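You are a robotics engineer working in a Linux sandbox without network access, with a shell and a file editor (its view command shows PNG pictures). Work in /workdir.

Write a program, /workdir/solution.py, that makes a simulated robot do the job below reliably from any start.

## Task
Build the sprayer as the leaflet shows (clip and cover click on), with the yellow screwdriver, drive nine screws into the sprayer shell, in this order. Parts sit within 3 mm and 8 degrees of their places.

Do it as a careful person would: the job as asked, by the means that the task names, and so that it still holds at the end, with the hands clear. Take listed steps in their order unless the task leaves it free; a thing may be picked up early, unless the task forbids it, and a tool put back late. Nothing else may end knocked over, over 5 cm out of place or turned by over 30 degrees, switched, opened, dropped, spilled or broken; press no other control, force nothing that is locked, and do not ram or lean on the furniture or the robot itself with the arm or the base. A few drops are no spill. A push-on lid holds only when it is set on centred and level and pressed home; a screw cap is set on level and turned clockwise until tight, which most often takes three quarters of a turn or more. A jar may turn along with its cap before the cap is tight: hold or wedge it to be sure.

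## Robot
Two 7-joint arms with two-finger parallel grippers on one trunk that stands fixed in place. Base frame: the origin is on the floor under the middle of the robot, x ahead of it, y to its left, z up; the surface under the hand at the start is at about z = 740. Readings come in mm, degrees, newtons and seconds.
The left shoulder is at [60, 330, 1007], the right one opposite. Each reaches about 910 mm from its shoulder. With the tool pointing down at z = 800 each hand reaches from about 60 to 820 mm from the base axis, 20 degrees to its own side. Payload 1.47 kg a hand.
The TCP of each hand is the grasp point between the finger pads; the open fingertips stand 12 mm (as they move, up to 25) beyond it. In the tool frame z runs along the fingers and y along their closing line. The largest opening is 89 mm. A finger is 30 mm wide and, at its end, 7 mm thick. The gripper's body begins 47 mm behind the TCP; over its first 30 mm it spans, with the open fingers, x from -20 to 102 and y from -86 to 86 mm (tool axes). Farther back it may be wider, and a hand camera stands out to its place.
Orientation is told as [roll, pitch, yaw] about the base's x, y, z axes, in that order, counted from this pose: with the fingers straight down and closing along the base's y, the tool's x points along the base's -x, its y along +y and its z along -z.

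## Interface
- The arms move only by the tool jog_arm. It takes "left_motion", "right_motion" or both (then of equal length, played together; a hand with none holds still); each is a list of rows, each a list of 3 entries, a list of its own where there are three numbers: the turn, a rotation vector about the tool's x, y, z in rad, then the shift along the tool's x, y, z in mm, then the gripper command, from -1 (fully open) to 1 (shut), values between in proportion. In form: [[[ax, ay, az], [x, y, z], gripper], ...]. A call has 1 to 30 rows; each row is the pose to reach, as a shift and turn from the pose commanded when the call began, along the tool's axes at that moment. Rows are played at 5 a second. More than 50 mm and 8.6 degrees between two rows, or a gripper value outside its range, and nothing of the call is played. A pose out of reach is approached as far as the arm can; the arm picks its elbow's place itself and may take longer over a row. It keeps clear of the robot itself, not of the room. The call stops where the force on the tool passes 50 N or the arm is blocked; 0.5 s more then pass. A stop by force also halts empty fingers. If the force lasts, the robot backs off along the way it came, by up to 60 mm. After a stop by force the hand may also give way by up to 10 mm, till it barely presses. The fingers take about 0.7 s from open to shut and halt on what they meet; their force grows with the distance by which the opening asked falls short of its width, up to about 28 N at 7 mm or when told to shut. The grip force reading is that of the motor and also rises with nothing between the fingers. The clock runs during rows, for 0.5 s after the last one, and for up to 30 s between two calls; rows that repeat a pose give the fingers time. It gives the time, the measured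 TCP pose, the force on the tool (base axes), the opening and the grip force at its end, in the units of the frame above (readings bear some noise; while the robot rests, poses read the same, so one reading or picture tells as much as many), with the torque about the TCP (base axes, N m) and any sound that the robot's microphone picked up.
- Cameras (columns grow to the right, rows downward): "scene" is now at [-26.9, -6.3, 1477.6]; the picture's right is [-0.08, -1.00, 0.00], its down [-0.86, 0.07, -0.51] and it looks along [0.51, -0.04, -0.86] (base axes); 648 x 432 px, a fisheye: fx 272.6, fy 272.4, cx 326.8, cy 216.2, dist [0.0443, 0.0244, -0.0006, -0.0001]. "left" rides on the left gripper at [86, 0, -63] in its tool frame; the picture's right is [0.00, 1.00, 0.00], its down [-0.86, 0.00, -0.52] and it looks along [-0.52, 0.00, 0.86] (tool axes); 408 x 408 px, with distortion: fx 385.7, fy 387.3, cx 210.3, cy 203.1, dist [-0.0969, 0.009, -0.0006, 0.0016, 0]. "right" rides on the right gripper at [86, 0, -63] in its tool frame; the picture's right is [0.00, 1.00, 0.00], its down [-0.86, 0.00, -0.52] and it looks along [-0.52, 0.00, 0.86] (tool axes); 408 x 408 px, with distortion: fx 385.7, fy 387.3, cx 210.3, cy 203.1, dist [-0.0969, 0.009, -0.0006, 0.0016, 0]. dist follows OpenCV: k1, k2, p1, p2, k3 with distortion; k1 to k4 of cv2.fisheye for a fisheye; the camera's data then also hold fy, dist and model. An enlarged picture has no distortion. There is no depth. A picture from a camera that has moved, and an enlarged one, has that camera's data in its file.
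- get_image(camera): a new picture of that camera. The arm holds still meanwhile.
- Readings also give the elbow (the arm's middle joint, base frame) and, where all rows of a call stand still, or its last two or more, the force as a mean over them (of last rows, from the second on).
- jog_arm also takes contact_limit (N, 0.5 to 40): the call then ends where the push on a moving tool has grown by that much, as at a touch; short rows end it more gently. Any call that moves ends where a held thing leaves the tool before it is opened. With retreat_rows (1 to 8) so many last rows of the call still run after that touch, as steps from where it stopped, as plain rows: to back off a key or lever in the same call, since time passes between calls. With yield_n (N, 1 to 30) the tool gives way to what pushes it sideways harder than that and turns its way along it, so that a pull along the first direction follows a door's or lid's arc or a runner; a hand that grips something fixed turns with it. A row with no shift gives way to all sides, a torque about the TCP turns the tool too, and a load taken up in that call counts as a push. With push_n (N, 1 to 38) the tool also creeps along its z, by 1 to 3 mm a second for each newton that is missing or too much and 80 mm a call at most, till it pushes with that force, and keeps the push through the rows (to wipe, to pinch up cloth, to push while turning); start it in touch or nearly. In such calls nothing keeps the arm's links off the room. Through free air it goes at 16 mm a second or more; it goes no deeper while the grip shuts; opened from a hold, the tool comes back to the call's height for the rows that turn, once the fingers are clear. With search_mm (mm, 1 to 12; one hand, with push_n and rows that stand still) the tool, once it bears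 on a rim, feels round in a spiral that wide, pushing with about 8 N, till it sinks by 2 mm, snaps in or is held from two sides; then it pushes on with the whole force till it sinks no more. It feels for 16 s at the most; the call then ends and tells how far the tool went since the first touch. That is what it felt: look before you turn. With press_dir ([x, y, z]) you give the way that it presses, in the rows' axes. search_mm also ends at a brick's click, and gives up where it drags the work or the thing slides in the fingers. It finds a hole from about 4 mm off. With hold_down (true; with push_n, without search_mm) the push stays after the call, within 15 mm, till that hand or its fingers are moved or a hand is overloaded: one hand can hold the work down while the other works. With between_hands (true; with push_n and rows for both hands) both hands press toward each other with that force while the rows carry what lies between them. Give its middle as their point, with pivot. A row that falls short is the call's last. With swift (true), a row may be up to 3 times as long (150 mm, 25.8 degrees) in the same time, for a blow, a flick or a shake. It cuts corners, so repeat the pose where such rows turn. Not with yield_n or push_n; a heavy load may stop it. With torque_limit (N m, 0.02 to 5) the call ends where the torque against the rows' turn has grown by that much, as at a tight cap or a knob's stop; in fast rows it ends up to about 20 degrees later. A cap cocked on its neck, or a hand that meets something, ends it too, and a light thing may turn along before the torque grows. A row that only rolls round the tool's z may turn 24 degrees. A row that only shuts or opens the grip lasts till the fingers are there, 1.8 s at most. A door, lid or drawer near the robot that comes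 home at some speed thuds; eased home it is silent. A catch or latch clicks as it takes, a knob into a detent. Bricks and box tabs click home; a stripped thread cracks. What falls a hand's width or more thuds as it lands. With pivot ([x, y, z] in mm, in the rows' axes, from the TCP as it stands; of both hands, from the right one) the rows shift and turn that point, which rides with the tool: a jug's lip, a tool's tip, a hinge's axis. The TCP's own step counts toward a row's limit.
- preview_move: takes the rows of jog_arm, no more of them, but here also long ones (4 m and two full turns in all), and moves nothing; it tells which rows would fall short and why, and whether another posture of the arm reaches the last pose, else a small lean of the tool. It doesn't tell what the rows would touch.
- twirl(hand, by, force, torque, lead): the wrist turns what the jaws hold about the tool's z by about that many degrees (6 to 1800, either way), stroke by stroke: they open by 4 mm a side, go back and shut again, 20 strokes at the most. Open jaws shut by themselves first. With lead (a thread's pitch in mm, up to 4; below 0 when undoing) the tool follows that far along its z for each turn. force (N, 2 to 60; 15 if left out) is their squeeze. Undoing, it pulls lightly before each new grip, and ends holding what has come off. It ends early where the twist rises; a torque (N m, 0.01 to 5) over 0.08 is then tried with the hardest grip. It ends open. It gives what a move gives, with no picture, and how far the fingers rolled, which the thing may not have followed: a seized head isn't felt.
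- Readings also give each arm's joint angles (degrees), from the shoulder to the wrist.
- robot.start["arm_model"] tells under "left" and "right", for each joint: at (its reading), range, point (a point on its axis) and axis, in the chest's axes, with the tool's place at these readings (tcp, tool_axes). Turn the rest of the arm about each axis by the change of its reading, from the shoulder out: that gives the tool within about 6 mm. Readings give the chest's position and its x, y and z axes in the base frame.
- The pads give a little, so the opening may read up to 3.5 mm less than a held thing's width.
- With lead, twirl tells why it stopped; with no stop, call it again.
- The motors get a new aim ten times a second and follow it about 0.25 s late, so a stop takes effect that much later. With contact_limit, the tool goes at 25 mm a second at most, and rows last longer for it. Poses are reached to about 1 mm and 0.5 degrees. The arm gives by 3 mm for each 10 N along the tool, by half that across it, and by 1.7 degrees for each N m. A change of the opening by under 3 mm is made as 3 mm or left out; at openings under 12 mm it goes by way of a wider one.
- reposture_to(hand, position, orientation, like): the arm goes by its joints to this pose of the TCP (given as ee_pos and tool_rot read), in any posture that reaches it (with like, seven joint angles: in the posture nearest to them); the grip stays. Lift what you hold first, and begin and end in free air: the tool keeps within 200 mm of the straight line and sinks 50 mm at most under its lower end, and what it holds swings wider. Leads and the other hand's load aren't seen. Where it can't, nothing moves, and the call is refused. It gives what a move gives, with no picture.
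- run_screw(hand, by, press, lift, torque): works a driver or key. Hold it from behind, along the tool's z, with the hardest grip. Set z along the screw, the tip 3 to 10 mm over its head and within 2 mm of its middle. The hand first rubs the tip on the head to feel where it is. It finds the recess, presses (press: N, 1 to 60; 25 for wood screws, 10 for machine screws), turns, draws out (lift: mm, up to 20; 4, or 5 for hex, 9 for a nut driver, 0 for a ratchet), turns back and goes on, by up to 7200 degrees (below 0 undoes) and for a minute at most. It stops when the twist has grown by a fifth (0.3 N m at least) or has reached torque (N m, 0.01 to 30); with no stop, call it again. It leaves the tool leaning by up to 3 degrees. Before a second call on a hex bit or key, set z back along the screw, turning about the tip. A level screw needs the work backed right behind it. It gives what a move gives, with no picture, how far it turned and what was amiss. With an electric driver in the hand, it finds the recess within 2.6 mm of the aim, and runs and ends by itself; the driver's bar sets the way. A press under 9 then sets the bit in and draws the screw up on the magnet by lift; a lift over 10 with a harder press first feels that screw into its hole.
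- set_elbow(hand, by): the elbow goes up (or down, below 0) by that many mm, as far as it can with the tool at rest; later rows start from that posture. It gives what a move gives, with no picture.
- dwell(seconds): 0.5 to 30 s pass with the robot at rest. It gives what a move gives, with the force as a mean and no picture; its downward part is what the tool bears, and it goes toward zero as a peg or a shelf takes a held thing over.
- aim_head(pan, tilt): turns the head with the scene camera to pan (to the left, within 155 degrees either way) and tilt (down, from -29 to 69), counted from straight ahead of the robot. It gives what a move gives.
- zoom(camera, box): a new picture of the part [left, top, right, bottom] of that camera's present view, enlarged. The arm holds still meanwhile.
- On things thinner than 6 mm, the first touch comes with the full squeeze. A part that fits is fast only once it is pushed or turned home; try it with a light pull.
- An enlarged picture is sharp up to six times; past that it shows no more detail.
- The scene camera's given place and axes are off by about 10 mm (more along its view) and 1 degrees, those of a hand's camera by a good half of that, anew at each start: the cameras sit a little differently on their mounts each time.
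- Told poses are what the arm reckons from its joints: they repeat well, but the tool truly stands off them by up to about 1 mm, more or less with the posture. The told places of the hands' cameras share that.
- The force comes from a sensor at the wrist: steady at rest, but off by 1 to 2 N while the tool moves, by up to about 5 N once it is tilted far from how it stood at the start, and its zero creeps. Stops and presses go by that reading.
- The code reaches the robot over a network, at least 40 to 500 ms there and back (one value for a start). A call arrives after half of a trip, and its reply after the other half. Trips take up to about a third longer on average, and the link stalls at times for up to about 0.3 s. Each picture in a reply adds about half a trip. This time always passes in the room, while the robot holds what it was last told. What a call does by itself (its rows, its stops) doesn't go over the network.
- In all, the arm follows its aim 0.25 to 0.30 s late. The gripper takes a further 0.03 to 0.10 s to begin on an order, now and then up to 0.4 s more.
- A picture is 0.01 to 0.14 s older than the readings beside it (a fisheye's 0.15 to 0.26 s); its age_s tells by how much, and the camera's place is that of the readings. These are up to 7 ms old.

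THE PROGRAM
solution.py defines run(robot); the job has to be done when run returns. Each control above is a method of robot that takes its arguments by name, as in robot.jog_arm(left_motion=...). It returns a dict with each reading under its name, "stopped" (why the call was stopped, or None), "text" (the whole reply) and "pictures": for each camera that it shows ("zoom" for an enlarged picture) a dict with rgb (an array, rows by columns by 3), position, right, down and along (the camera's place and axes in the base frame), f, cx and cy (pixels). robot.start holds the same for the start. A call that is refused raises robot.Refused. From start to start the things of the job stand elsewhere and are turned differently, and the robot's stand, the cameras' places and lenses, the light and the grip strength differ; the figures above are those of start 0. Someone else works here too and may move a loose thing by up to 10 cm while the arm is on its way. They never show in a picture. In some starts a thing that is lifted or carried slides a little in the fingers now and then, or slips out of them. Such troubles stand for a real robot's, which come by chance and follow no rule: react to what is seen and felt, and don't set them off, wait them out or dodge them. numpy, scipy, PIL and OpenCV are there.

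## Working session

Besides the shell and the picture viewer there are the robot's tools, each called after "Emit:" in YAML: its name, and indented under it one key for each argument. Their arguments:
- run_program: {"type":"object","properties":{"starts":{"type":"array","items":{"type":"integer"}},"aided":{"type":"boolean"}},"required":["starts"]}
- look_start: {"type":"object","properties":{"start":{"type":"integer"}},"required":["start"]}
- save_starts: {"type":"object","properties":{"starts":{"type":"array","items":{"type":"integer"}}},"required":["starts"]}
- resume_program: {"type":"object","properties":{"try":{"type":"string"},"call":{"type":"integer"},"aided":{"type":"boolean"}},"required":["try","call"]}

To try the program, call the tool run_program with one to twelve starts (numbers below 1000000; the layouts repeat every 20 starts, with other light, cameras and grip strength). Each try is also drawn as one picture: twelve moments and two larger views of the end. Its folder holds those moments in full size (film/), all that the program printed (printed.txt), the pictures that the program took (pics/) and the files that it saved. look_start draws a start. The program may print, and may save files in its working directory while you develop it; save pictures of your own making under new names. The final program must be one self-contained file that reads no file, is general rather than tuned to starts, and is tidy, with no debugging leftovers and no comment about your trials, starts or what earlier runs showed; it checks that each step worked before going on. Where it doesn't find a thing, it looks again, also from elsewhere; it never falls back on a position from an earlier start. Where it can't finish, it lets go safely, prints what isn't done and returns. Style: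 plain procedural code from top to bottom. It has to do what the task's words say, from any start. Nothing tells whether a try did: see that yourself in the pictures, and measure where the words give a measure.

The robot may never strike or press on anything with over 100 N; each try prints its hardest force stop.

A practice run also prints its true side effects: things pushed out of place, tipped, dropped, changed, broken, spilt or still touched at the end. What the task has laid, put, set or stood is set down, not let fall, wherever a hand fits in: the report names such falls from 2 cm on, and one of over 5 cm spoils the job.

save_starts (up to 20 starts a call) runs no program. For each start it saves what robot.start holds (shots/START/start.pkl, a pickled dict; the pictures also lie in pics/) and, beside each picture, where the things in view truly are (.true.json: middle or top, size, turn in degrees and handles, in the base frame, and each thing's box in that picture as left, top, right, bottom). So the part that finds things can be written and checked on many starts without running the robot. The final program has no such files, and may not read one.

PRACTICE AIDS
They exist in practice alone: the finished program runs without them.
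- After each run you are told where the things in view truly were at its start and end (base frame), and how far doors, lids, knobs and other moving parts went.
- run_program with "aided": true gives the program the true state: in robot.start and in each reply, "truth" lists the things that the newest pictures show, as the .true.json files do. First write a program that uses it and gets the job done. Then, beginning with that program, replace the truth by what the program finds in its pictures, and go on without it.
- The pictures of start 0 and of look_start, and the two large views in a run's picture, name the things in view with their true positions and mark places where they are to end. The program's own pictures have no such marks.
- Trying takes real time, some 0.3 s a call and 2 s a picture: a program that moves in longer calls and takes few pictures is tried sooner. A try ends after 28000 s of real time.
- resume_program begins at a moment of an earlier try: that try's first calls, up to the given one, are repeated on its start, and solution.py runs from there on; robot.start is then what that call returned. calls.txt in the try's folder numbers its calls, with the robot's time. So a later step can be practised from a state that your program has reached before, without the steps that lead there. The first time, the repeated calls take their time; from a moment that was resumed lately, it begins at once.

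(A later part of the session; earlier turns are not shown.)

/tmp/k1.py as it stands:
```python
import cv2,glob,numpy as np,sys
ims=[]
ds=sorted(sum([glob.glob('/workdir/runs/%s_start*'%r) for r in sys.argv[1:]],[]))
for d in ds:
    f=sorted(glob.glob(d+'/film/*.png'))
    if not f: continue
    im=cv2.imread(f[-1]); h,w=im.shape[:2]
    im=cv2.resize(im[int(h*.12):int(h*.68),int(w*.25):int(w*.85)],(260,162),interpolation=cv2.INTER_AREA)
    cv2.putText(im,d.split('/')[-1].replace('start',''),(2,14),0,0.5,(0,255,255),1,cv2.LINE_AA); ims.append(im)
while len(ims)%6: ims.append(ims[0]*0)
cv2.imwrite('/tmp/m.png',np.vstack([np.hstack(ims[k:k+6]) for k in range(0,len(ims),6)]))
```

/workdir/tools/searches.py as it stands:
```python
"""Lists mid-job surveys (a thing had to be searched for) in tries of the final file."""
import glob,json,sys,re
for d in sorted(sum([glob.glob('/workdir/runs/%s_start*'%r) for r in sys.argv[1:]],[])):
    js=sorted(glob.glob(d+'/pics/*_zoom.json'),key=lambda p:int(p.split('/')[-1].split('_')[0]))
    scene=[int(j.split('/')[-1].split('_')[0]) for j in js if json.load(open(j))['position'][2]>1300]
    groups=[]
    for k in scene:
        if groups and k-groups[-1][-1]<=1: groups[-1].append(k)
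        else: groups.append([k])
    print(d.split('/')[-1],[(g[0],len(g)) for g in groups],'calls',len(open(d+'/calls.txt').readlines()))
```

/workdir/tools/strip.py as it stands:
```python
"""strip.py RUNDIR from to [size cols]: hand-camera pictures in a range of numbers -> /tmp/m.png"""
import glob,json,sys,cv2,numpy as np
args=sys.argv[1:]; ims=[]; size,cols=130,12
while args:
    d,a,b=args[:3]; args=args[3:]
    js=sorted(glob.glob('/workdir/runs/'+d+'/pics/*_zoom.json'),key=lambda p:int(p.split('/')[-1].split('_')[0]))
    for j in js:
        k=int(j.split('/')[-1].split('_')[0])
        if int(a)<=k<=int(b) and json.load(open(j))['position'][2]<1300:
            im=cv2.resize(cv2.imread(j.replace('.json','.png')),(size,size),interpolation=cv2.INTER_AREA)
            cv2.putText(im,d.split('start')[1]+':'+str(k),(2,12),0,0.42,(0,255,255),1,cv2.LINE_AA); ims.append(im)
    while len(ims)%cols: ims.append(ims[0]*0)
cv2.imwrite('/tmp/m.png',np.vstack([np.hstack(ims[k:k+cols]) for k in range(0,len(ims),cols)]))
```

Emit:
run_program:
  starts: [552,553,554,555,556,557,558,559,560,561,562,563]

```text
start 552: the program ran to its end; ended at 1372 s after 793 calls; force stops 0; side effects: none; picture: runs/078_start552/film.png
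truly, at the start (base frame, mm): pump motor middle [545.0, 270.0, 760.0], turned -98.0 degrees; pump head middle [367.0, 337.0, 756.0], turned 50.0 degrees; green circuit board middle [537.0, 134.0, 763.0], turned -93.0 degrees; line filter middle [478.0, 273.0, 758.0], turned -98.0 degrees; brass jet middle [475.0, 202.0, 755.0], turned 87.0 degrees; blue lamp board middle [471.0, 133.0, 761.0], turned -93.0 degrees; red contact middle [428.0, 229.0, 762.0], turned -93.0 degrees; black contact middle [378.0, 232.0, 762.0], turned -93.0 degrees; sprayer cell middle [405.0, 287.0, 757.0], turned -93.0 degrees; teal micro switch middle [569.0, 213.0, 756.0], turned 112.0 degrees; orange motor clip middle [331.0, 18.0, 746.0], turned 43.0 degrees; sprayer cover middle [475.0, -418.0, 753.0], turned -104.0 degrees; yellow screwdriver middle [713.0, -312.0, 757.0], turned 129.0 degrees; sprayer shell middle [503.0, -100.0, 771.0], turned -90.0 degrees; grey parts board middle [465.0, 206.0, 749.0], turned -93.0 degrees; leaflet middle [801.0, 5.0, 873.0], turned -98.0 degrees
truly, at the end (base frame, mm): pump motor middle [562.0, -23.0, 778.0], turned -77.0 degrees; pump head middle [562.0, -59.0, 778.0], turned -90.0 degrees; green circuit board middle [561.0, -98.0, 777.0], turned -90.0 degrees; line filter middle [563.0, -138.0, 778.0], turned -77.0 degrees; brass jet middle [562.0, -183.0, 778.0], turned -35.0 degrees; blue lamp board middle [562.0, -190.0, 781.0], turned -90.0 degrees; red contact middle [508.0, -24.0, 777.0], turned -90.0 degrees; black contact middle [437.0, -24.0, 777.0], turned -90.0 degrees; sprayer cell middle [472.0, -24.0, 780.0], turned -90.0 degrees; teal micro switch middle [524.0, -62.0, 780.0], turned -90.0 degrees; orange motor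 clip middle [563.0, -23.0, 784.0], turned 90.0 degrees; sprayer cover middle [503.0, -99.0, 791.0], turned -90.0 degrees; yellow screwdriver middle [712.0, -312.0, 757.0], turned 129.0 degrees; sprayer shell middle [503.0, -100.0, 771.0], turned -90.0 degrees

start 553: the program ran to its end; ended at 1548 s after 869 calls; force stops 0; side effects: none; picture: runs/078_start553/film.png
truly, at the start (base frame, mm): pump motor middle [483.0, 180.0, 760.0], turned -101.0 degrees; pump head middle [567.0, 97.0, 753.0], turned 60.0 degrees; green circuit board middle [481.0, 44.0, 763.0], turned -90.0 degrees; line filter middle [416.0, 180.0, 758.0], turned -101.0 degrees; brass jet middle [416.0, 109.0, 755.0], turned 90.0 degrees; blue lamp board middle [416.0, 40.0, 761.0], turned -90.0 degrees; red contact middle [368.0, 135.0, 762.0], turned -90.0 degrees; black contact middle [318.0, 135.0, 762.0], turned -90.0 degrees; sprayer cell middle [342.0, 191.0, 757.0], turned -90.0 degrees; teal micro switch middle [256.0, 161.0, 750.0], turned 89.0 degrees; orange motor clip middle [435.0, 322.0, 746.0], turned 27.0 degrees; sprayer cover middle [471.0, -460.0, 753.0], turned 170.0 degrees; yellow screwdriver middle [614.0, 2.0, 757.0], turned -170.0 degrees; sprayer shell middle [453.0, -150.0, 771.0], turned -90.0 degrees; motor stock box middle [758.0, 450.0, 770.0], turned -93.0 degrees; motor stock box middle [763.0, 360.0, 770.0], turned -88.0 degrees
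truly, at the end (base frame, mm): orange motor clip middle [513.0, -73.0, 784.0], turned -90.0 degrees; sprayer cover middle [453.0, -149.0, 791.0], turned -90.0 degrees; yellow screwdriver middle [614.0, 3.0, 757.0], turned -169.0 degrees; sprayer shell middle [453.0, -150.0, 771.0], turned -90.0 degrees

start 554: the program ran to its end; ended at 1176 s after 815 calls; force stops 0; side effects: none; picture: runs/078_start554/film.png
truly, at the start (base frame, mm): pump motor middle [648.0, 293.0, 760.0], turned -100.0 degrees; pump head middle [401.0, 280.0, 753.0], turned 36.0 degrees; green circuit board middle [646.0, 157.0, 763.0], turned -90.0 degrees; line filter middle [581.0, 293.0, 758.0], turned -100.0 degrees; brass jet middle [581.0, 222.0, 755.0], turned 91.0 degrees; blue lamp board middle [581.0, 153.0, 761.0], turned -90.0 degrees; red contact middle [533.0, 247.0, 762.0], turned -90.0 degrees; black contact middle [483.0, 247.0, 762.0], turned -90.0 degrees; sprayer cell middle [507.0, 303.0, 757.0], turned -90.0 degrees; teal micro switch middle [560.0, 356.0, 743.0], turned -169.0 degrees; orange motor clip middle [712.0, 279.0, 746.0], turned -35.0 degrees; sprayer cover middle [528.0, -335.0, 753.0], turned -90.0 degrees; yellow screwdriver middle [375.0, 19.0, 757.0], turned 161.0 degrees; sprayer shell middle [603.0, -50.0, 771.0], turned -90.0 degrees; grey parts board middle [570.0, 225.0, 749.0], turned -90.0 degrees
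truly, at the end (base frame, mm): pump motor middle [662.0, 27.0, 778.0], turned -86.0 degrees; pump head middle [663.0, -8.0, 778.0], turned -90.0 degrees; line filter middle [662.0, -88.0, 778.0], turned -88.0 degrees; brass jet middle [663.0, -133.0, 778.0], turned -100.0 degrees; red contact middle [608.0, 25.0, 777.0], turned -90.0 degrees; black contact middle [537.0, 25.0, 777.0], turned -90.0 degrees; sprayer cell middle [573.0, 26.0, 780.0], turned -90.0 degrees; teal micro switch middle [624.0, -13.0, 780.0], turned 90.0 degrees; orange motor clip middle [663.0, 27.0, 784.0], turned -90.0 degrees; sprayer cover middle [603.0, -49.0, 791.0], turned -90.0 degrees; yellow screwdriver middle [376.0, 18.0, 757.0], turned 161.0 degrees; sprayer shell middle [603.0, -50.0, 771.0], turned -90.0 degrees

start 555: the program ran to its end; ended at 1124 s after 758 calls; force stops 0; side effects: none; picture: runs/078_start555/film.png
truly, at the start (base frame, mm): pump motor middle [453.0, 230.0, 760.0], turned -84.0 degrees; pump head middle [586.0, 72.0, 753.0], turned 42.0 degrees; green circuit board middle [491.0, 100.0, 763.0], turned -73.0 degrees; line filter middle [389.0, 211.0, 758.0], turned -84.0 degrees; brass jet middle [410.0, 143.0, 755.0], turned 107.0 degrees; blue lamp board middle [430.0, 77.0, 761.0], turned -73.0 degrees; red contact middle [356.0, 153.0, 762.0], turned -73.0 degrees; sprayer cell middle [315.0, 199.0, 757.0], turned -73.0 degrees; orange motor clip middle [621.0, 129.0, 746.0], turned 57.0 degrees; sprayer cover middle [477.0, -475.0, 753.0], turned -149.0 degrees; yellow screwdriver middle [621.0, -124.0, 757.0], turned 7.0 degrees; sprayer shell middle [453.0, -150.0, 771.0], turned -90.0 degrees; grey parts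 board middle [399.0, 143.0, 749.0], turned -73.0 degrees; leaflet middle [769.0, 2.0, 873.0], turned -92.0 degrees
truly, at the end (base frame, mm): pump motor middle [513.0, -73.0, 778.0], turned -65.0 degrees; pump head middle [513.0, -108.0, 778.0], turned -90.0 degrees; green circuit board middle [511.0, -147.0, 777.0], turned -90.0 degrees; line filter middle [514.0, -188.0, 778.0], turned -66.0 degrees; brass jet middle [514.0, -233.0, 778.0], turned 23.0 degrees; blue lamp board middle [513.0, -240.0, 781.0], turned -90.0 degrees; red contact middle [460.0, -75.0, 777.0], turned -90.0 degrees; sprayer cell middle [423.0, -74.0, 780.0], turned -90.0 degrees; orange motor clip middle [513.0, -73.0, 784.0], turned -89.0 degrees; sprayer cover middle [453.0, -149.0, 791.0], turned -90.0 degrees; yellow screwdriver middle [620.0, -123.0, 757.0], turned 7.0 degrees; sprayer shell middle [453.0, -149.0, 771.0], turned -90.0 degrees

start 556: the program ran to its end; ended at 1054 s after 764 calls; force stops 0; side effects: none; picture: runs/078_start556/film.png
truly, at the start (base frame, mm): pump motor middle [548.0, 235.0, 760.0], turned -108.0 degrees; pump head middle [658.0, -116.0, 753.0], turned -66.0 degrees; green circuit board middle [531.0, 100.0, 763.0], turned -96.0 degrees; line filter middle [482.0, 242.0, 758.0], turned -108.0 degrees; brass jet middle [474.0, 172.0, 755.0], turned 84.0 degrees; blue lamp board middle [466.0, 103.0, 761.0], turned -96.0 degrees; red contact middle [429.0, 202.0, 762.0], turned -96.0 degrees; black contact middle [379.0, 208.0, 762.0], turned -96.0 degrees; sprayer cell middle [409.0, 260.0, 757.0], turned -96.0 degrees; teal micro switch middle [625.0, 181.0, 750.0], turned 165.0 degrees; orange motor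 clip middle [591.0, 240.0, 750.0], turned -6.0 degrees; sprayer cover middle [562.0, -488.0, 753.0], turned 35.0 degrees; yellow screwdriver middle [435.0, -276.0, 757.0], turned -52.0 degrees; sprayer shell middle [503.0, -100.0, 771.0], turned -90.0 degrees; grey parts board middle [464.0, 176.0, 749.0], turned -96.0 degrees; leaflet middle [849.0, 59.0, 873.0], turned -92.0 degrees
truly, at the end (base frame, mm): pump motor middle [562.0, -23.0, 778.0], turned -57.0 degrees; green circuit board middle [560.0, -97.0, 777.0], turned -90.0 degrees; line filter middle [563.0, -138.0, 778.0], turned -57.0 degrees; brass jet middle [564.0, -183.0, 778.0], turned 33.0 degrees; blue lamp board middle [563.0, -190.0, 781.0], turned -89.0 degrees; red contact middle [508.0, -24.0, 777.0], turned -89.0 degrees; black contact middle [437.0, -24.0, 777.0], turned -90.0 degrees; sprayer cell middle [473.0, -24.0, 780.0], turned -90.0 degrees; teal micro switch middle [525.0, -62.0, 780.0], turned -90.0 degrees; orange motor clip middle [563.0, -23.0, 784.0], turned -89.0 degrees; sprayer cover middle [503.0, -99.0, 791.0], turned -90.0 degrees; yellow screwdriver middle [434.0, -276.0, 757.0], turned -52.0 degrees; sprayer shell middle [503.0, -99.0, 771.0], turned -90.0 degrees

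start 557: the program ran to its end; ended at 1399 s after 799 calls; force stops 0; side effects: none; picture: runs/078_start557/film.png
truly, at the start (base frame, mm): pump motor middle [476.0, 293.0, 760.0], turned -103.0 degrees; pump head middle [276.0, -39.0, 753.0], turned -67.0 degrees; green circuit board middle [469.0, 157.0, 763.0], turned -92.0 degrees; line filter middle [409.0, 296.0, 758.0], turned -103.0 degrees; brass jet middle [407.0, 225.0, 755.0], turned 89.0 degrees; red contact middle [360.0, 251.0, 762.0], turned -92.0 degrees; sprayer cell middle [336.0, 308.0, 757.0], turned -92.0 degrees; teal micro switch middle [445.0, 231.0, 756.0], turned 105.0 degrees; orange motor clip middle [568.0, 369.0, 746.0], turned 24.0 degrees; sprayer cover middle [378.0, -438.0, 753.0], turned -11.0 degrees; yellow screwdriver middle [589.0, -342.0, 757.0], turned -17.0 degrees; sprayer shell middle [453.0, -50.0, 771.0], turned -90.0 degrees; leaflet middle [736.0, 33.0, 873.0], turned -88.0 degrees; grey parts board middle [396.0, 228.0, 749.0], turned -92.0 degrees
truly, at the end (base frame, mm): pump motor middle [513.0, 27.0, 778.0], turned -66.0 degrees; green circuit board middle [511.0, -47.0, 777.0], turned -90.0 degrees; line filter middle [514.0, -88.0, 778.0], turned -63.0 degrees; brass jet middle [513.0, -133.0, 778.0], turned 9.0 degrees; red contact middle [458.0, 26.0, 777.0], turned -90.0 degrees; sprayer cell middle [423.0, 26.0, 780.0], turned -90.0 degrees; teal micro switch middle [474.0, -12.0, 780.0], turned -90.0 degrees; orange motor clip middle [513.0, 27.0, 784.0], turned -89.0 degrees; sprayer cover middle [453.0, -49.0, 791.0], turned -90.0 degrees; yellow screwdriver middle [588.0, -342.0, 757.0], turned -17.0 degrees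; sprayer shell middle [453.0, -50.0, 771.0], turned -90.0 degrees; grey parts board middle [396.0, 228.0, 749.0], turned -92.0 degrees

start 558: the program ran to its end; ended at 1471 s after 902 calls; force stops 0; side effects: none; picture: runs/078_start558/film.png
truly, at the start (base frame, mm): pump motor middle [617.0, 243.0, 760.0], turned -93.0 degrees; pump head middle [747.0, -12.0, 753.0], turned 107.0 degrees; green circuit board middle [632.0, 108.0, 763.0], turned -83.0 degrees; line filter middle [551.0, 235.0, 758.0], turned -93.0 degrees; brass jet middle [560.0, 165.0, 755.0], turned 98.0 degrees; blue lamp board middle [568.0, 96.0, 761.0], turned -83.0 degrees; red contact middle [509.0, 183.0, 762.0], turned -83.0 degrees; black contact middle [459.0, 177.0, 762.0], turned -83.0 degrees; sprayer cell middle [476.0, 236.0, 757.0], turned -83.0 degrees; teal micro switch middle [563.0, 303.0, 750.0], turned 177.0 degrees; orange motor clip middle [805.0, 5.0, 746.0], turned -161.0 degrees; sprayer cover middle [496.0, -409.0, 753.0], turned -89.0 degrees; yellow screwdriver middle [656.0, -373.0, 757.0], turned -2.0 degrees; sprayer shell middle [603.0, -100.0, 771.0], turned -90.0 degrees; grey parts board middle [549.0, 166.0, 749.0], turned -83.0 degrees
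truly, at the end (base frame, mm): pump motor middle [663.0, -23.0, 778.0], turned -67.0 degrees; pump head middle [662.0, -58.0, 778.0], turned -90.0 degrees; green circuit board middle [661.0, -97.0, 777.0], turned -90.0 degrees; line filter middle [663.0, -138.0, 778.0], turned -69.0 degrees; brass jet middle [662.0, -183.0, 778.0], turned 1.0 degrees; blue lamp board middle [663.0, -190.0, 781.0], turned -90.0 degrees; red contact middle [608.0, -25.0, 777.0], turned -90.0 degrees; black contact middle [537.0, -24.0, 777.0], turned -90.0 degrees; sprayer cell middle [572.0, -24.0, 780.0], turned -90.0 degrees; teal micro switch middle [625.0, -62.0, 780.0], turned -90.0 degrees; orange motor clip middle [663.0, -23.0, 784.0], turned -91.0 degrees; sprayer cover middle [603.0, -99.0, 791.0], turned -90.0 degrees; yellow screwdriver middle [656.0, -374.0, 757.0], turned -2.0 degrees; sprayer shell middle [603.0, -99.0, 771.0], turned -90.0 degrees

start 559: the program ran to its end; ended at 1314 s after 914 calls; force stops 0; side effects: none; picture: runs/078_start559/film.png
truly, at the start (base frame, mm): pump motor middle [610.0, 285.0, 760.0], turned -92.0 degrees; pump head middle [780.0, 76.0, 753.0], turned 72.0 degrees; green circuit board middle [629.0, 151.0, 763.0], turned -81.0 degrees; line filter middle [544.0, 275.0, 758.0], turned -92.0 degrees; brass jet middle [555.0, 205.0, 755.0], turned 100.0 degrees; blue lamp board middle [565.0, 137.0, 761.0], turned -81.0 degrees; red contact middle [503.0, 222.0, 762.0], turned -81.0 degrees; black contact middle [454.0, 214.0, 762.0], turned -81.0 degrees; sprayer cell middle [469.0, 273.0, 757.0], turned -81.0 degrees; teal micro switch middle [678.0, 51.0, 743.0], turned 8.0 degrees; orange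 motor clip middle [420.0, -31.0, 746.0], turned -33.0 degrees; sprayer cover middle [553.0, -383.0, 753.0], turned 89.0 degrees; yellow screwdriver middle [432.0, -108.0, 760.0], turned 84.0 degrees; sprayer shell middle [603.0, -100.0, 771.0], turned -90.0 degrees; grey parts board middle [544.0, 206.0, 749.0], turned -81.0 degrees
truly, at the end (base frame, mm): pump motor middle [662.0, -23.0, 778.0], turned -76.0 degrees; pump head middle [662.0, -58.0, 778.0], turned -90.0 degrees; green circuit board middle [661.0, -97.0, 777.0], turned -90.0 degrees; line filter middle [662.0, -138.0, 778.0], turned -78.0 degrees; brass jet middle [662.0, -183.0, 778.0], turned -67.0 degrees; blue lamp board middle [662.0, -190.0, 781.0], turned -90.0 degrees; red contact middle [608.0, -24.0, 777.0], turned -90.0 degrees; black contact middle [537.0, -24.0, 777.0], turned -90.0 degrees; sprayer cell middle [573.0, -24.0, 780.0], turned -90.0 degrees; teal micro switch middle [624.0, -62.0, 780.0], turned -90.0 degrees; sprayer cover middle [603.0, -99.0, 791.0], turned -90.0 degrees; yellow screwdriver middle [431.0, -108.0, 760.0], turned 83.0 degrees; sprayer shell middle [603.0, -100.0, 771.0], turned -90.0 degrees

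start 560: the program ran to its end; ended at 1292 s after 750 calls; force stops 0; side effects: none; picture: runs/078_start560/film.png
truly, at the start (base frame, mm): pump motor middle [628.0, 226.0, 760.0], turned -107.0 degrees; pump head middle [517.0, 357.0, 753.0], turned 29.0 degrees; green circuit board middle [612.0, 91.0, 763.0], turned -96.0 degrees; line filter middle [562.0, 233.0, 758.0], turned -107.0 degrees; brass jet middle [554.0, 162.0, 755.0], turned 85.0 degrees; blue lamp board middle [547.0, 94.0, 761.0], turned -96.0 degrees; red contact middle [509.0, 192.0, 762.0], turned -96.0 degrees; black contact middle [459.0, 197.0, 762.0], turned -96.0 degrees; sprayer cell middle [489.0, 250.0, 757.0], turned -96.0 degrees; orange motor clip middle [373.0, 224.0, 746.0], turned 131.0 degrees; sprayer cover middle [447.0, -427.0, 753.0], turned -128.0 degrees; yellow screwdriver middle [699.0, -346.0, 757.0], turned -75.0 degrees; sprayer shell middle [553.0, -100.0, 771.0], turned -90.0 degrees; grey parts board middle [544.0, 166.0, 749.0], turned -96.0 degrees; leaflet middle [819.0, 9.0, 873.0], turned -79.0 degrees
truly, at the end (base frame, mm): pump motor middle [613.0, -23.0, 778.0], turned -60.0 degrees; pump head middle [613.0, -59.0, 778.0], turned -90.0 degrees; green circuit board middle [610.0, -97.0, 777.0], turned -90.0 degrees; line filter middle [613.0, -138.0, 778.0], turned -57.0 degrees; brass jet middle [613.0, -184.0, 778.0], turned 25.0 degrees; blue lamp board middle [613.0, -190.0, 781.0], turned -90.0 degrees; red contact middle [558.0, -25.0, 777.0], turned -89.0 degrees; black contact middle [487.0, -24.0, 777.0], turned -90.0 degrees; sprayer cell middle [522.0, -25.0, 780.0], turned -90.0 degrees; orange motor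 clip middle [613.0, -23.0, 784.0], turned -89.0 degrees; sprayer cover middle [553.0, -99.0, 791.0], turned -90.0 degrees; yellow screwdriver middle [700.0, -344.0, 757.0], turned -75.0 degrees; sprayer shell middle [553.0, -100.0, 771.0], turned -90.0 degrees

start 561: the program ran to its end; ended at 1606 s after 972 calls; force stops 0; side effects: none; picture: runs/078_start561/film.png
truly, at the start (base frame, mm): pump motor middle [548.0, 293.0, 760.0], turned -93.0 degrees; pump head middle [345.0, 173.0, 757.0], turned -43.0 degrees; green circuit board middle [546.0, 157.0, 763.0], turned -90.0 degrees; line filter middle [481.0, 293.0, 758.0], turned -93.0 degrees; brass jet middle [481.0, 222.0, 755.0], turned 90.0 degrees; red contact middle [433.0, 247.0, 762.0], turned -90.0 degrees; sprayer cell middle [407.0, 303.0, 757.0], turned -90.0 degrees; teal micro switch middle [553.0, 366.0, 750.0], turned 71.0 degrees; orange motor clip middle [600.0, 334.0, 749.0], turned -18.0 degrees; sprayer cover middle [561.0, -424.0, 753.0], turned 78.0 degrees; yellow screwdriver middle [634.0, -293.0, 757.0], turned 89.0 degrees; sprayer shell middle [419.0, -39.0, 771.0], turned 148.0 degrees; grey parts board middle [470.0, 225.0, 749.0], turned -90.0 degrees; leaflet middle [756.0, 82.0, 873.0], turned -84.0 degrees; motor stock box middle [813.0, 460.0, 770.0], turned -88.0 degrees; motor stock box middle [808.0, 550.0, 770.0], turned -93.0 degrees
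truly, at the end (base frame, mm): pump motor middle [563.0, 27.0, 778.0], turned -61.0 degrees; green circuit board middle [560.0, -47.0, 777.0], turned -90.0 degrees; line filter middle [563.0, -88.0, 778.0], turned -63.0 degrees; brass jet middle [563.0, -134.0, 778.0], turned 41.0 degrees; red contact middle [508.0, 26.0, 777.0], turned -90.0 degrees; sprayer cell middle [473.0, 25.0, 780.0], turned -90.0 degrees; teal micro switch middle [525.0, -12.0, 780.0], turned -90.0 degrees; orange motor clip middle [563.0, 27.0, 784.0], turned -90.0 degrees; sprayer cover middle [503.0, -49.0, 791.0], turned -90.0 degrees; yellow screwdriver middle [634.0, -292.0, 757.0], turned 89.0 degrees; sprayer shell middle [503.0, -49.0, 771.0], turned -90.0 degrees; grey parts board middle [470.0, 225.0, 749.0], turned -90.0 degrees

start 562: the program ran to its end; ended at 1138 s after 793 calls; force stops 0; side effects: none; picture: runs/078_start562/film.png
truly, at the start (base frame, mm): pump motor middle [619.0, 350.0, 760.0], turned -112.0 degrees; pump head middle [479.0, 284.0, 759.0], turned -44.0 degrees; green circuit board middle [579.0, 220.0, 763.0], turned -106.0 degrees; line filter middle [555.0, 369.0, 758.0], turned -112.0 degrees; brass jet middle [535.0, 301.0, 755.0], turned 74.0 degrees; blue lamp board middle [516.0, 234.0, 761.0], turned -106.0 degrees; red contact middle [496.0, 338.0, 762.0], turned -106.0 degrees; black contact middle [448.0, 352.0, 762.0], turned -106.0 degrees; sprayer cell middle [487.0, 399.0, 757.0], turned -106.0 degrees; orange motor clip middle [686.0, 45.0, 746.0], turned -121.0 degrees; sprayer cover middle [461.0, -274.0, 753.0], turned -131.0 degrees; yellow screwdriver middle [727.0, -186.0, 757.0], turned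 41.0 degrees; sprayer shell middle [503.0, 0.0, 771.0], turned -90.0 degrees; grey parts board middle [526.0, 306.0, 749.0], turned -106.0 degrees
truly, at the end (base frame, mm): pump motor middle [562.0, 76.0, 778.0], turned -77.0 degrees; pump head middle [562.0, 41.0, 778.0], turned -90.0 degrees; green circuit board middle [560.0, 2.0, 777.0], turned -90.0 degrees; line filter middle [562.0, -39.0, 778.0], turned -78.0 degrees; brass jet middle [563.0, -84.0, 778.0], turned -18.0 degrees; blue lamp board middle [562.0, -91.0, 781.0], turned -90.0 degrees; red contact middle [508.0, 75.0, 777.0], turned -90.0 degrees; black contact middle [437.0, 75.0, 777.0], turned -90.0 degrees; sprayer cell middle [472.0, 75.0, 780.0], turned -90.0 degrees; orange motor clip middle [563.0, 77.0, 784.0], turned -90.0 degrees; sprayer cover middle [503.0, 0.0, 791.0], turned -90.0 degrees; yellow screwdriver middle [727.0, -185.0, 757.0], turned 41.0 degrees; sprayer shell middle [503.0, 0.0, 771.0], turned -90.0 degrees; grey parts board middle [526.0, 306.0, 749.0], turned -106.0 degrees

start 563: the program ran to its end; ended at 1648 s after 1057 calls; force stops 0; side effects: none; picture: runs/078_start563/film.png
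truly, at the start (base frame, mm): pump motor middle [640.0, 192.0, 760.0], turned -104.0 degrees; pump head middle [695.0, 105.0, 756.0], turned -31.0 degrees; green circuit board middle [641.0, 56.0, 763.0], turned -89.0 degrees; line filter middle [573.0, 190.0, 758.0], turned -104.0 degrees; brass jet middle [574.0, 119.0, 755.0], turned 92.0 degrees; blue lamp board middle [576.0, 50.0, 761.0], turned -89.0 degrees; red contact middle [526.0, 144.0, 762.0], turned -89.0 degrees; black contact middle [476.0, 143.0, 762.0], turned -89.0 degrees; sprayer cell middle [499.0, 199.0, 757.0], turned -89.0 degrees; teal micro switch middle [394.0, -132.0, 750.0], turned -39.0 degrees; orange motor clip middle [388.0, -248.0, 746.0], turned 128.0 degrees; sprayer cover middle [546.0, -548.0, 753.0], turned -126.0 degrees; yellow screwdriver middle [472.0, -351.0, 763.0], turned -49.0 degrees; sprayer shell middle [553.0, -200.0, 771.0], turned -90.0 degrees; grey parts board middle [564.0, 122.0, 749.0], turned -89.0 degrees
truly, at the end (base frame, mm): pump motor middle [613.0, -123.0, 778.0], turned -78.0 degrees; pump head middle [613.0, -159.0, 778.0], turned -90.0 degrees; green circuit board middle [610.0, -198.0, 777.0], turned -90.0 degrees; line filter middle [613.0, -239.0, 778.0], turned -77.0 degrees; brass jet middle [613.0, -284.0, 778.0], turned -35.0 degrees; blue lamp board middle [612.0, -290.0, 781.0], turned -90.0 degrees; red contact middle [559.0, -125.0, 777.0], turned 90.0 degrees; black contact middle [487.0, -125.0, 777.0], turned -90.0 degrees; sprayer cell middle [524.0, -124.0, 780.0], turned -90.0 degrees; teal micro switch middle [575.0, -163.0, 780.0], turned 90.0 degrees; sprayer cover middle [553.0, -200.0, 791.0], turned -90.0 degrees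; yellow screwdriver middle [472.0, -351.0, 763.0], turned -49.0 degrees; sprayer shell middle [553.0, -200.0, 771.0], turned -90.0 degrees
```

```bash
cd /workdir; for d in runs/078_*; do echo $d $(wc -c < $d/printed.txt); cat $d/printed.txt; done; python tools/searches.py 078; python /tmp/k1.py 078; cp /tmp/m.png /tmp/end078.png; python tools/wells.py 078; python - <<'E'
import cv2
for f,k in (('/tmp/m.png',.6),('/tmp/n.png',.75)):
    im=cv2.imread(f); cv2.imwrite(f,cv2.resize(im,None,fx=k,fy=k,interpolation=cv2.INTER_AREA))
E
```

```text
runs/078_start552 0
runs/078_start553 0
runs/078_start554 0
runs/078_start555 0
runs/078_start556 0
runs/078_start557 0
runs/078_start558 0
runs/078_start559 0
runs/078_start560 0
runs/078_start561 0
runs/078_start562 0
runs/078_start563 0
078_start552 [(6, 10), (17, 1), (96, 5), (102, 5)] calls 793
078_start553 [(9, 9), (19, 2), (100, 4), (105, 6)] calls 869
078_start554 [(7, 11), (92, 10)] calls 815
078_start555 [(6, 11), (90, 6), (97, 4)] calls 758
078_start556 [(6, 11), (91, 10)] calls 764
078_start557 [(9, 10), (20, 1), (100, 3), (104, 7), (293, 7), (301, 3)] calls 799
078_start558 [(6, 11), (93, 5), (99, 5), (410, 6), (417, 4)] calls 902
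078_start559 [(7, 11), (91, 9), (101, 1), (582, 10)] calls 913
078_start560 [(7, 11), (97, 1), (99, 9)] calls 750
078_start561 [(9, 11), (100, 5), (106, 5)] calls 971
078_start562 [(7, 11), (92, 10), (206, 10)] calls 792
078_start563 [(6, 11), (95, 8), (104, 2), (157, 10), (420, 10)] calls 1057
```

```bash
cd /workdir && cmp solution.py tools/final_078.py && echo same && ls -la /tmp/m.png /tmp/n.png /tmp/end078.png
```

```text
same
-rw-r--r-- 1 agent agent  685206 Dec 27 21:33 /tmp/end078.png
-rw-r--r-- 1 agent agent  633690 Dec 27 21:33 /tmp/m.png
-rw-r--r-- 1 agent agent 1718048 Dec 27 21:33 /tmp/n.png
```

View /tmp/m.png

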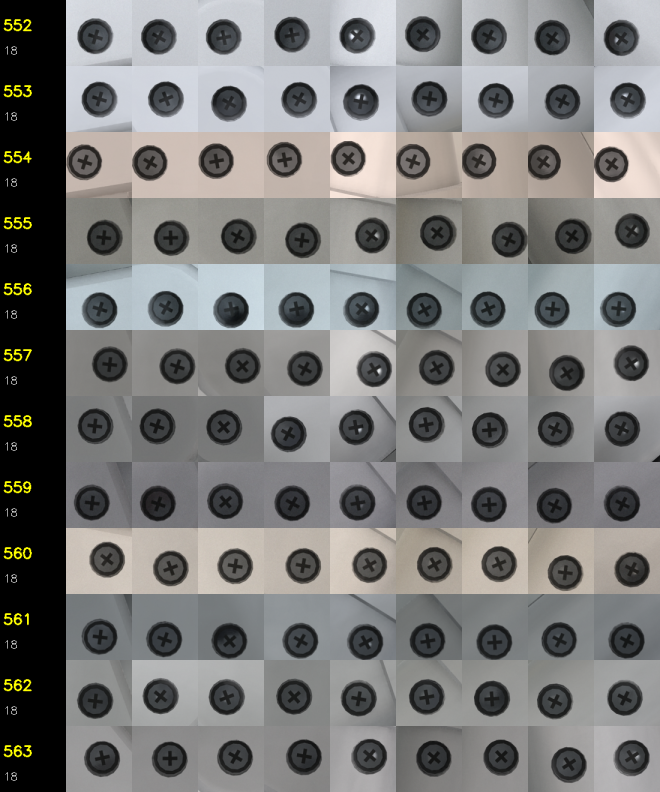

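View /tmp/n.png

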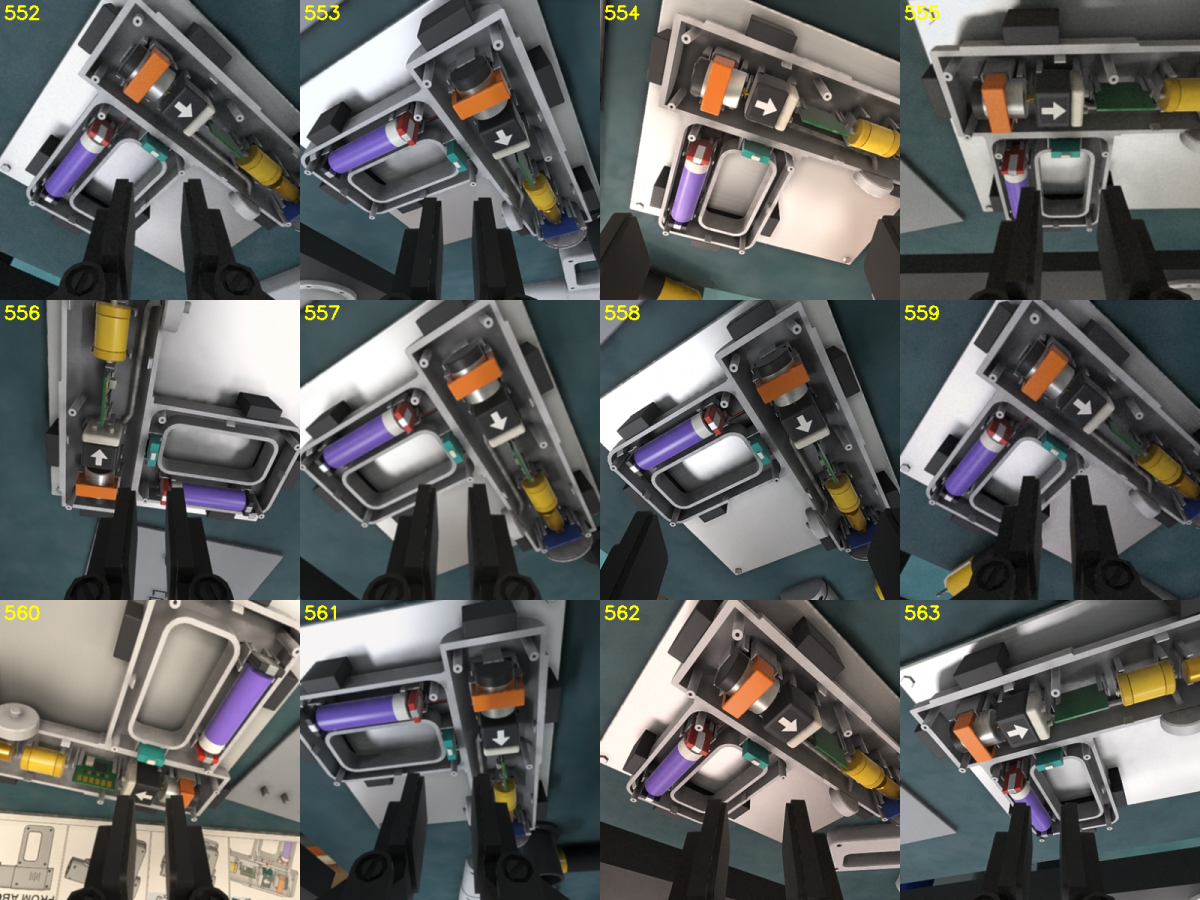

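View /tmp/end078.png

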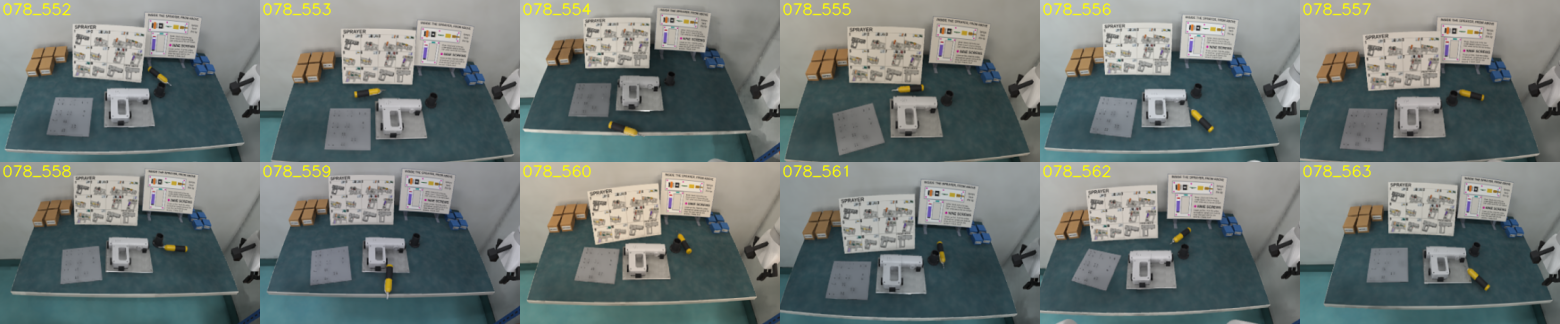

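```bash
cd /workdir && python tools/strip.py 078_start557 272 322 078_start558 390 440 078_start559 562 612 078_start562 186 236 078_start563 135 185 078_start563 400 450
```

```text
(no output)
```

View /tmp/m.png

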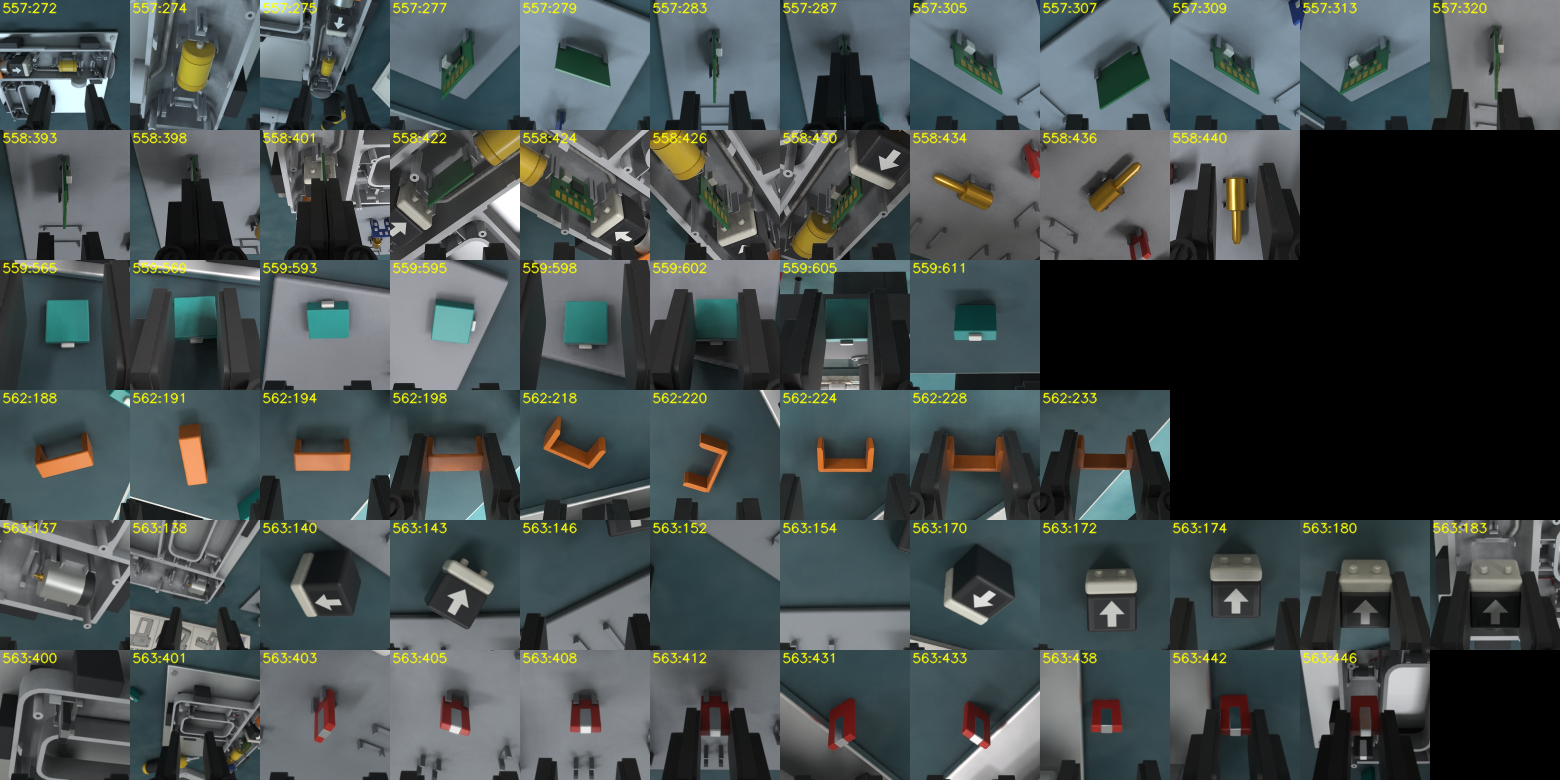

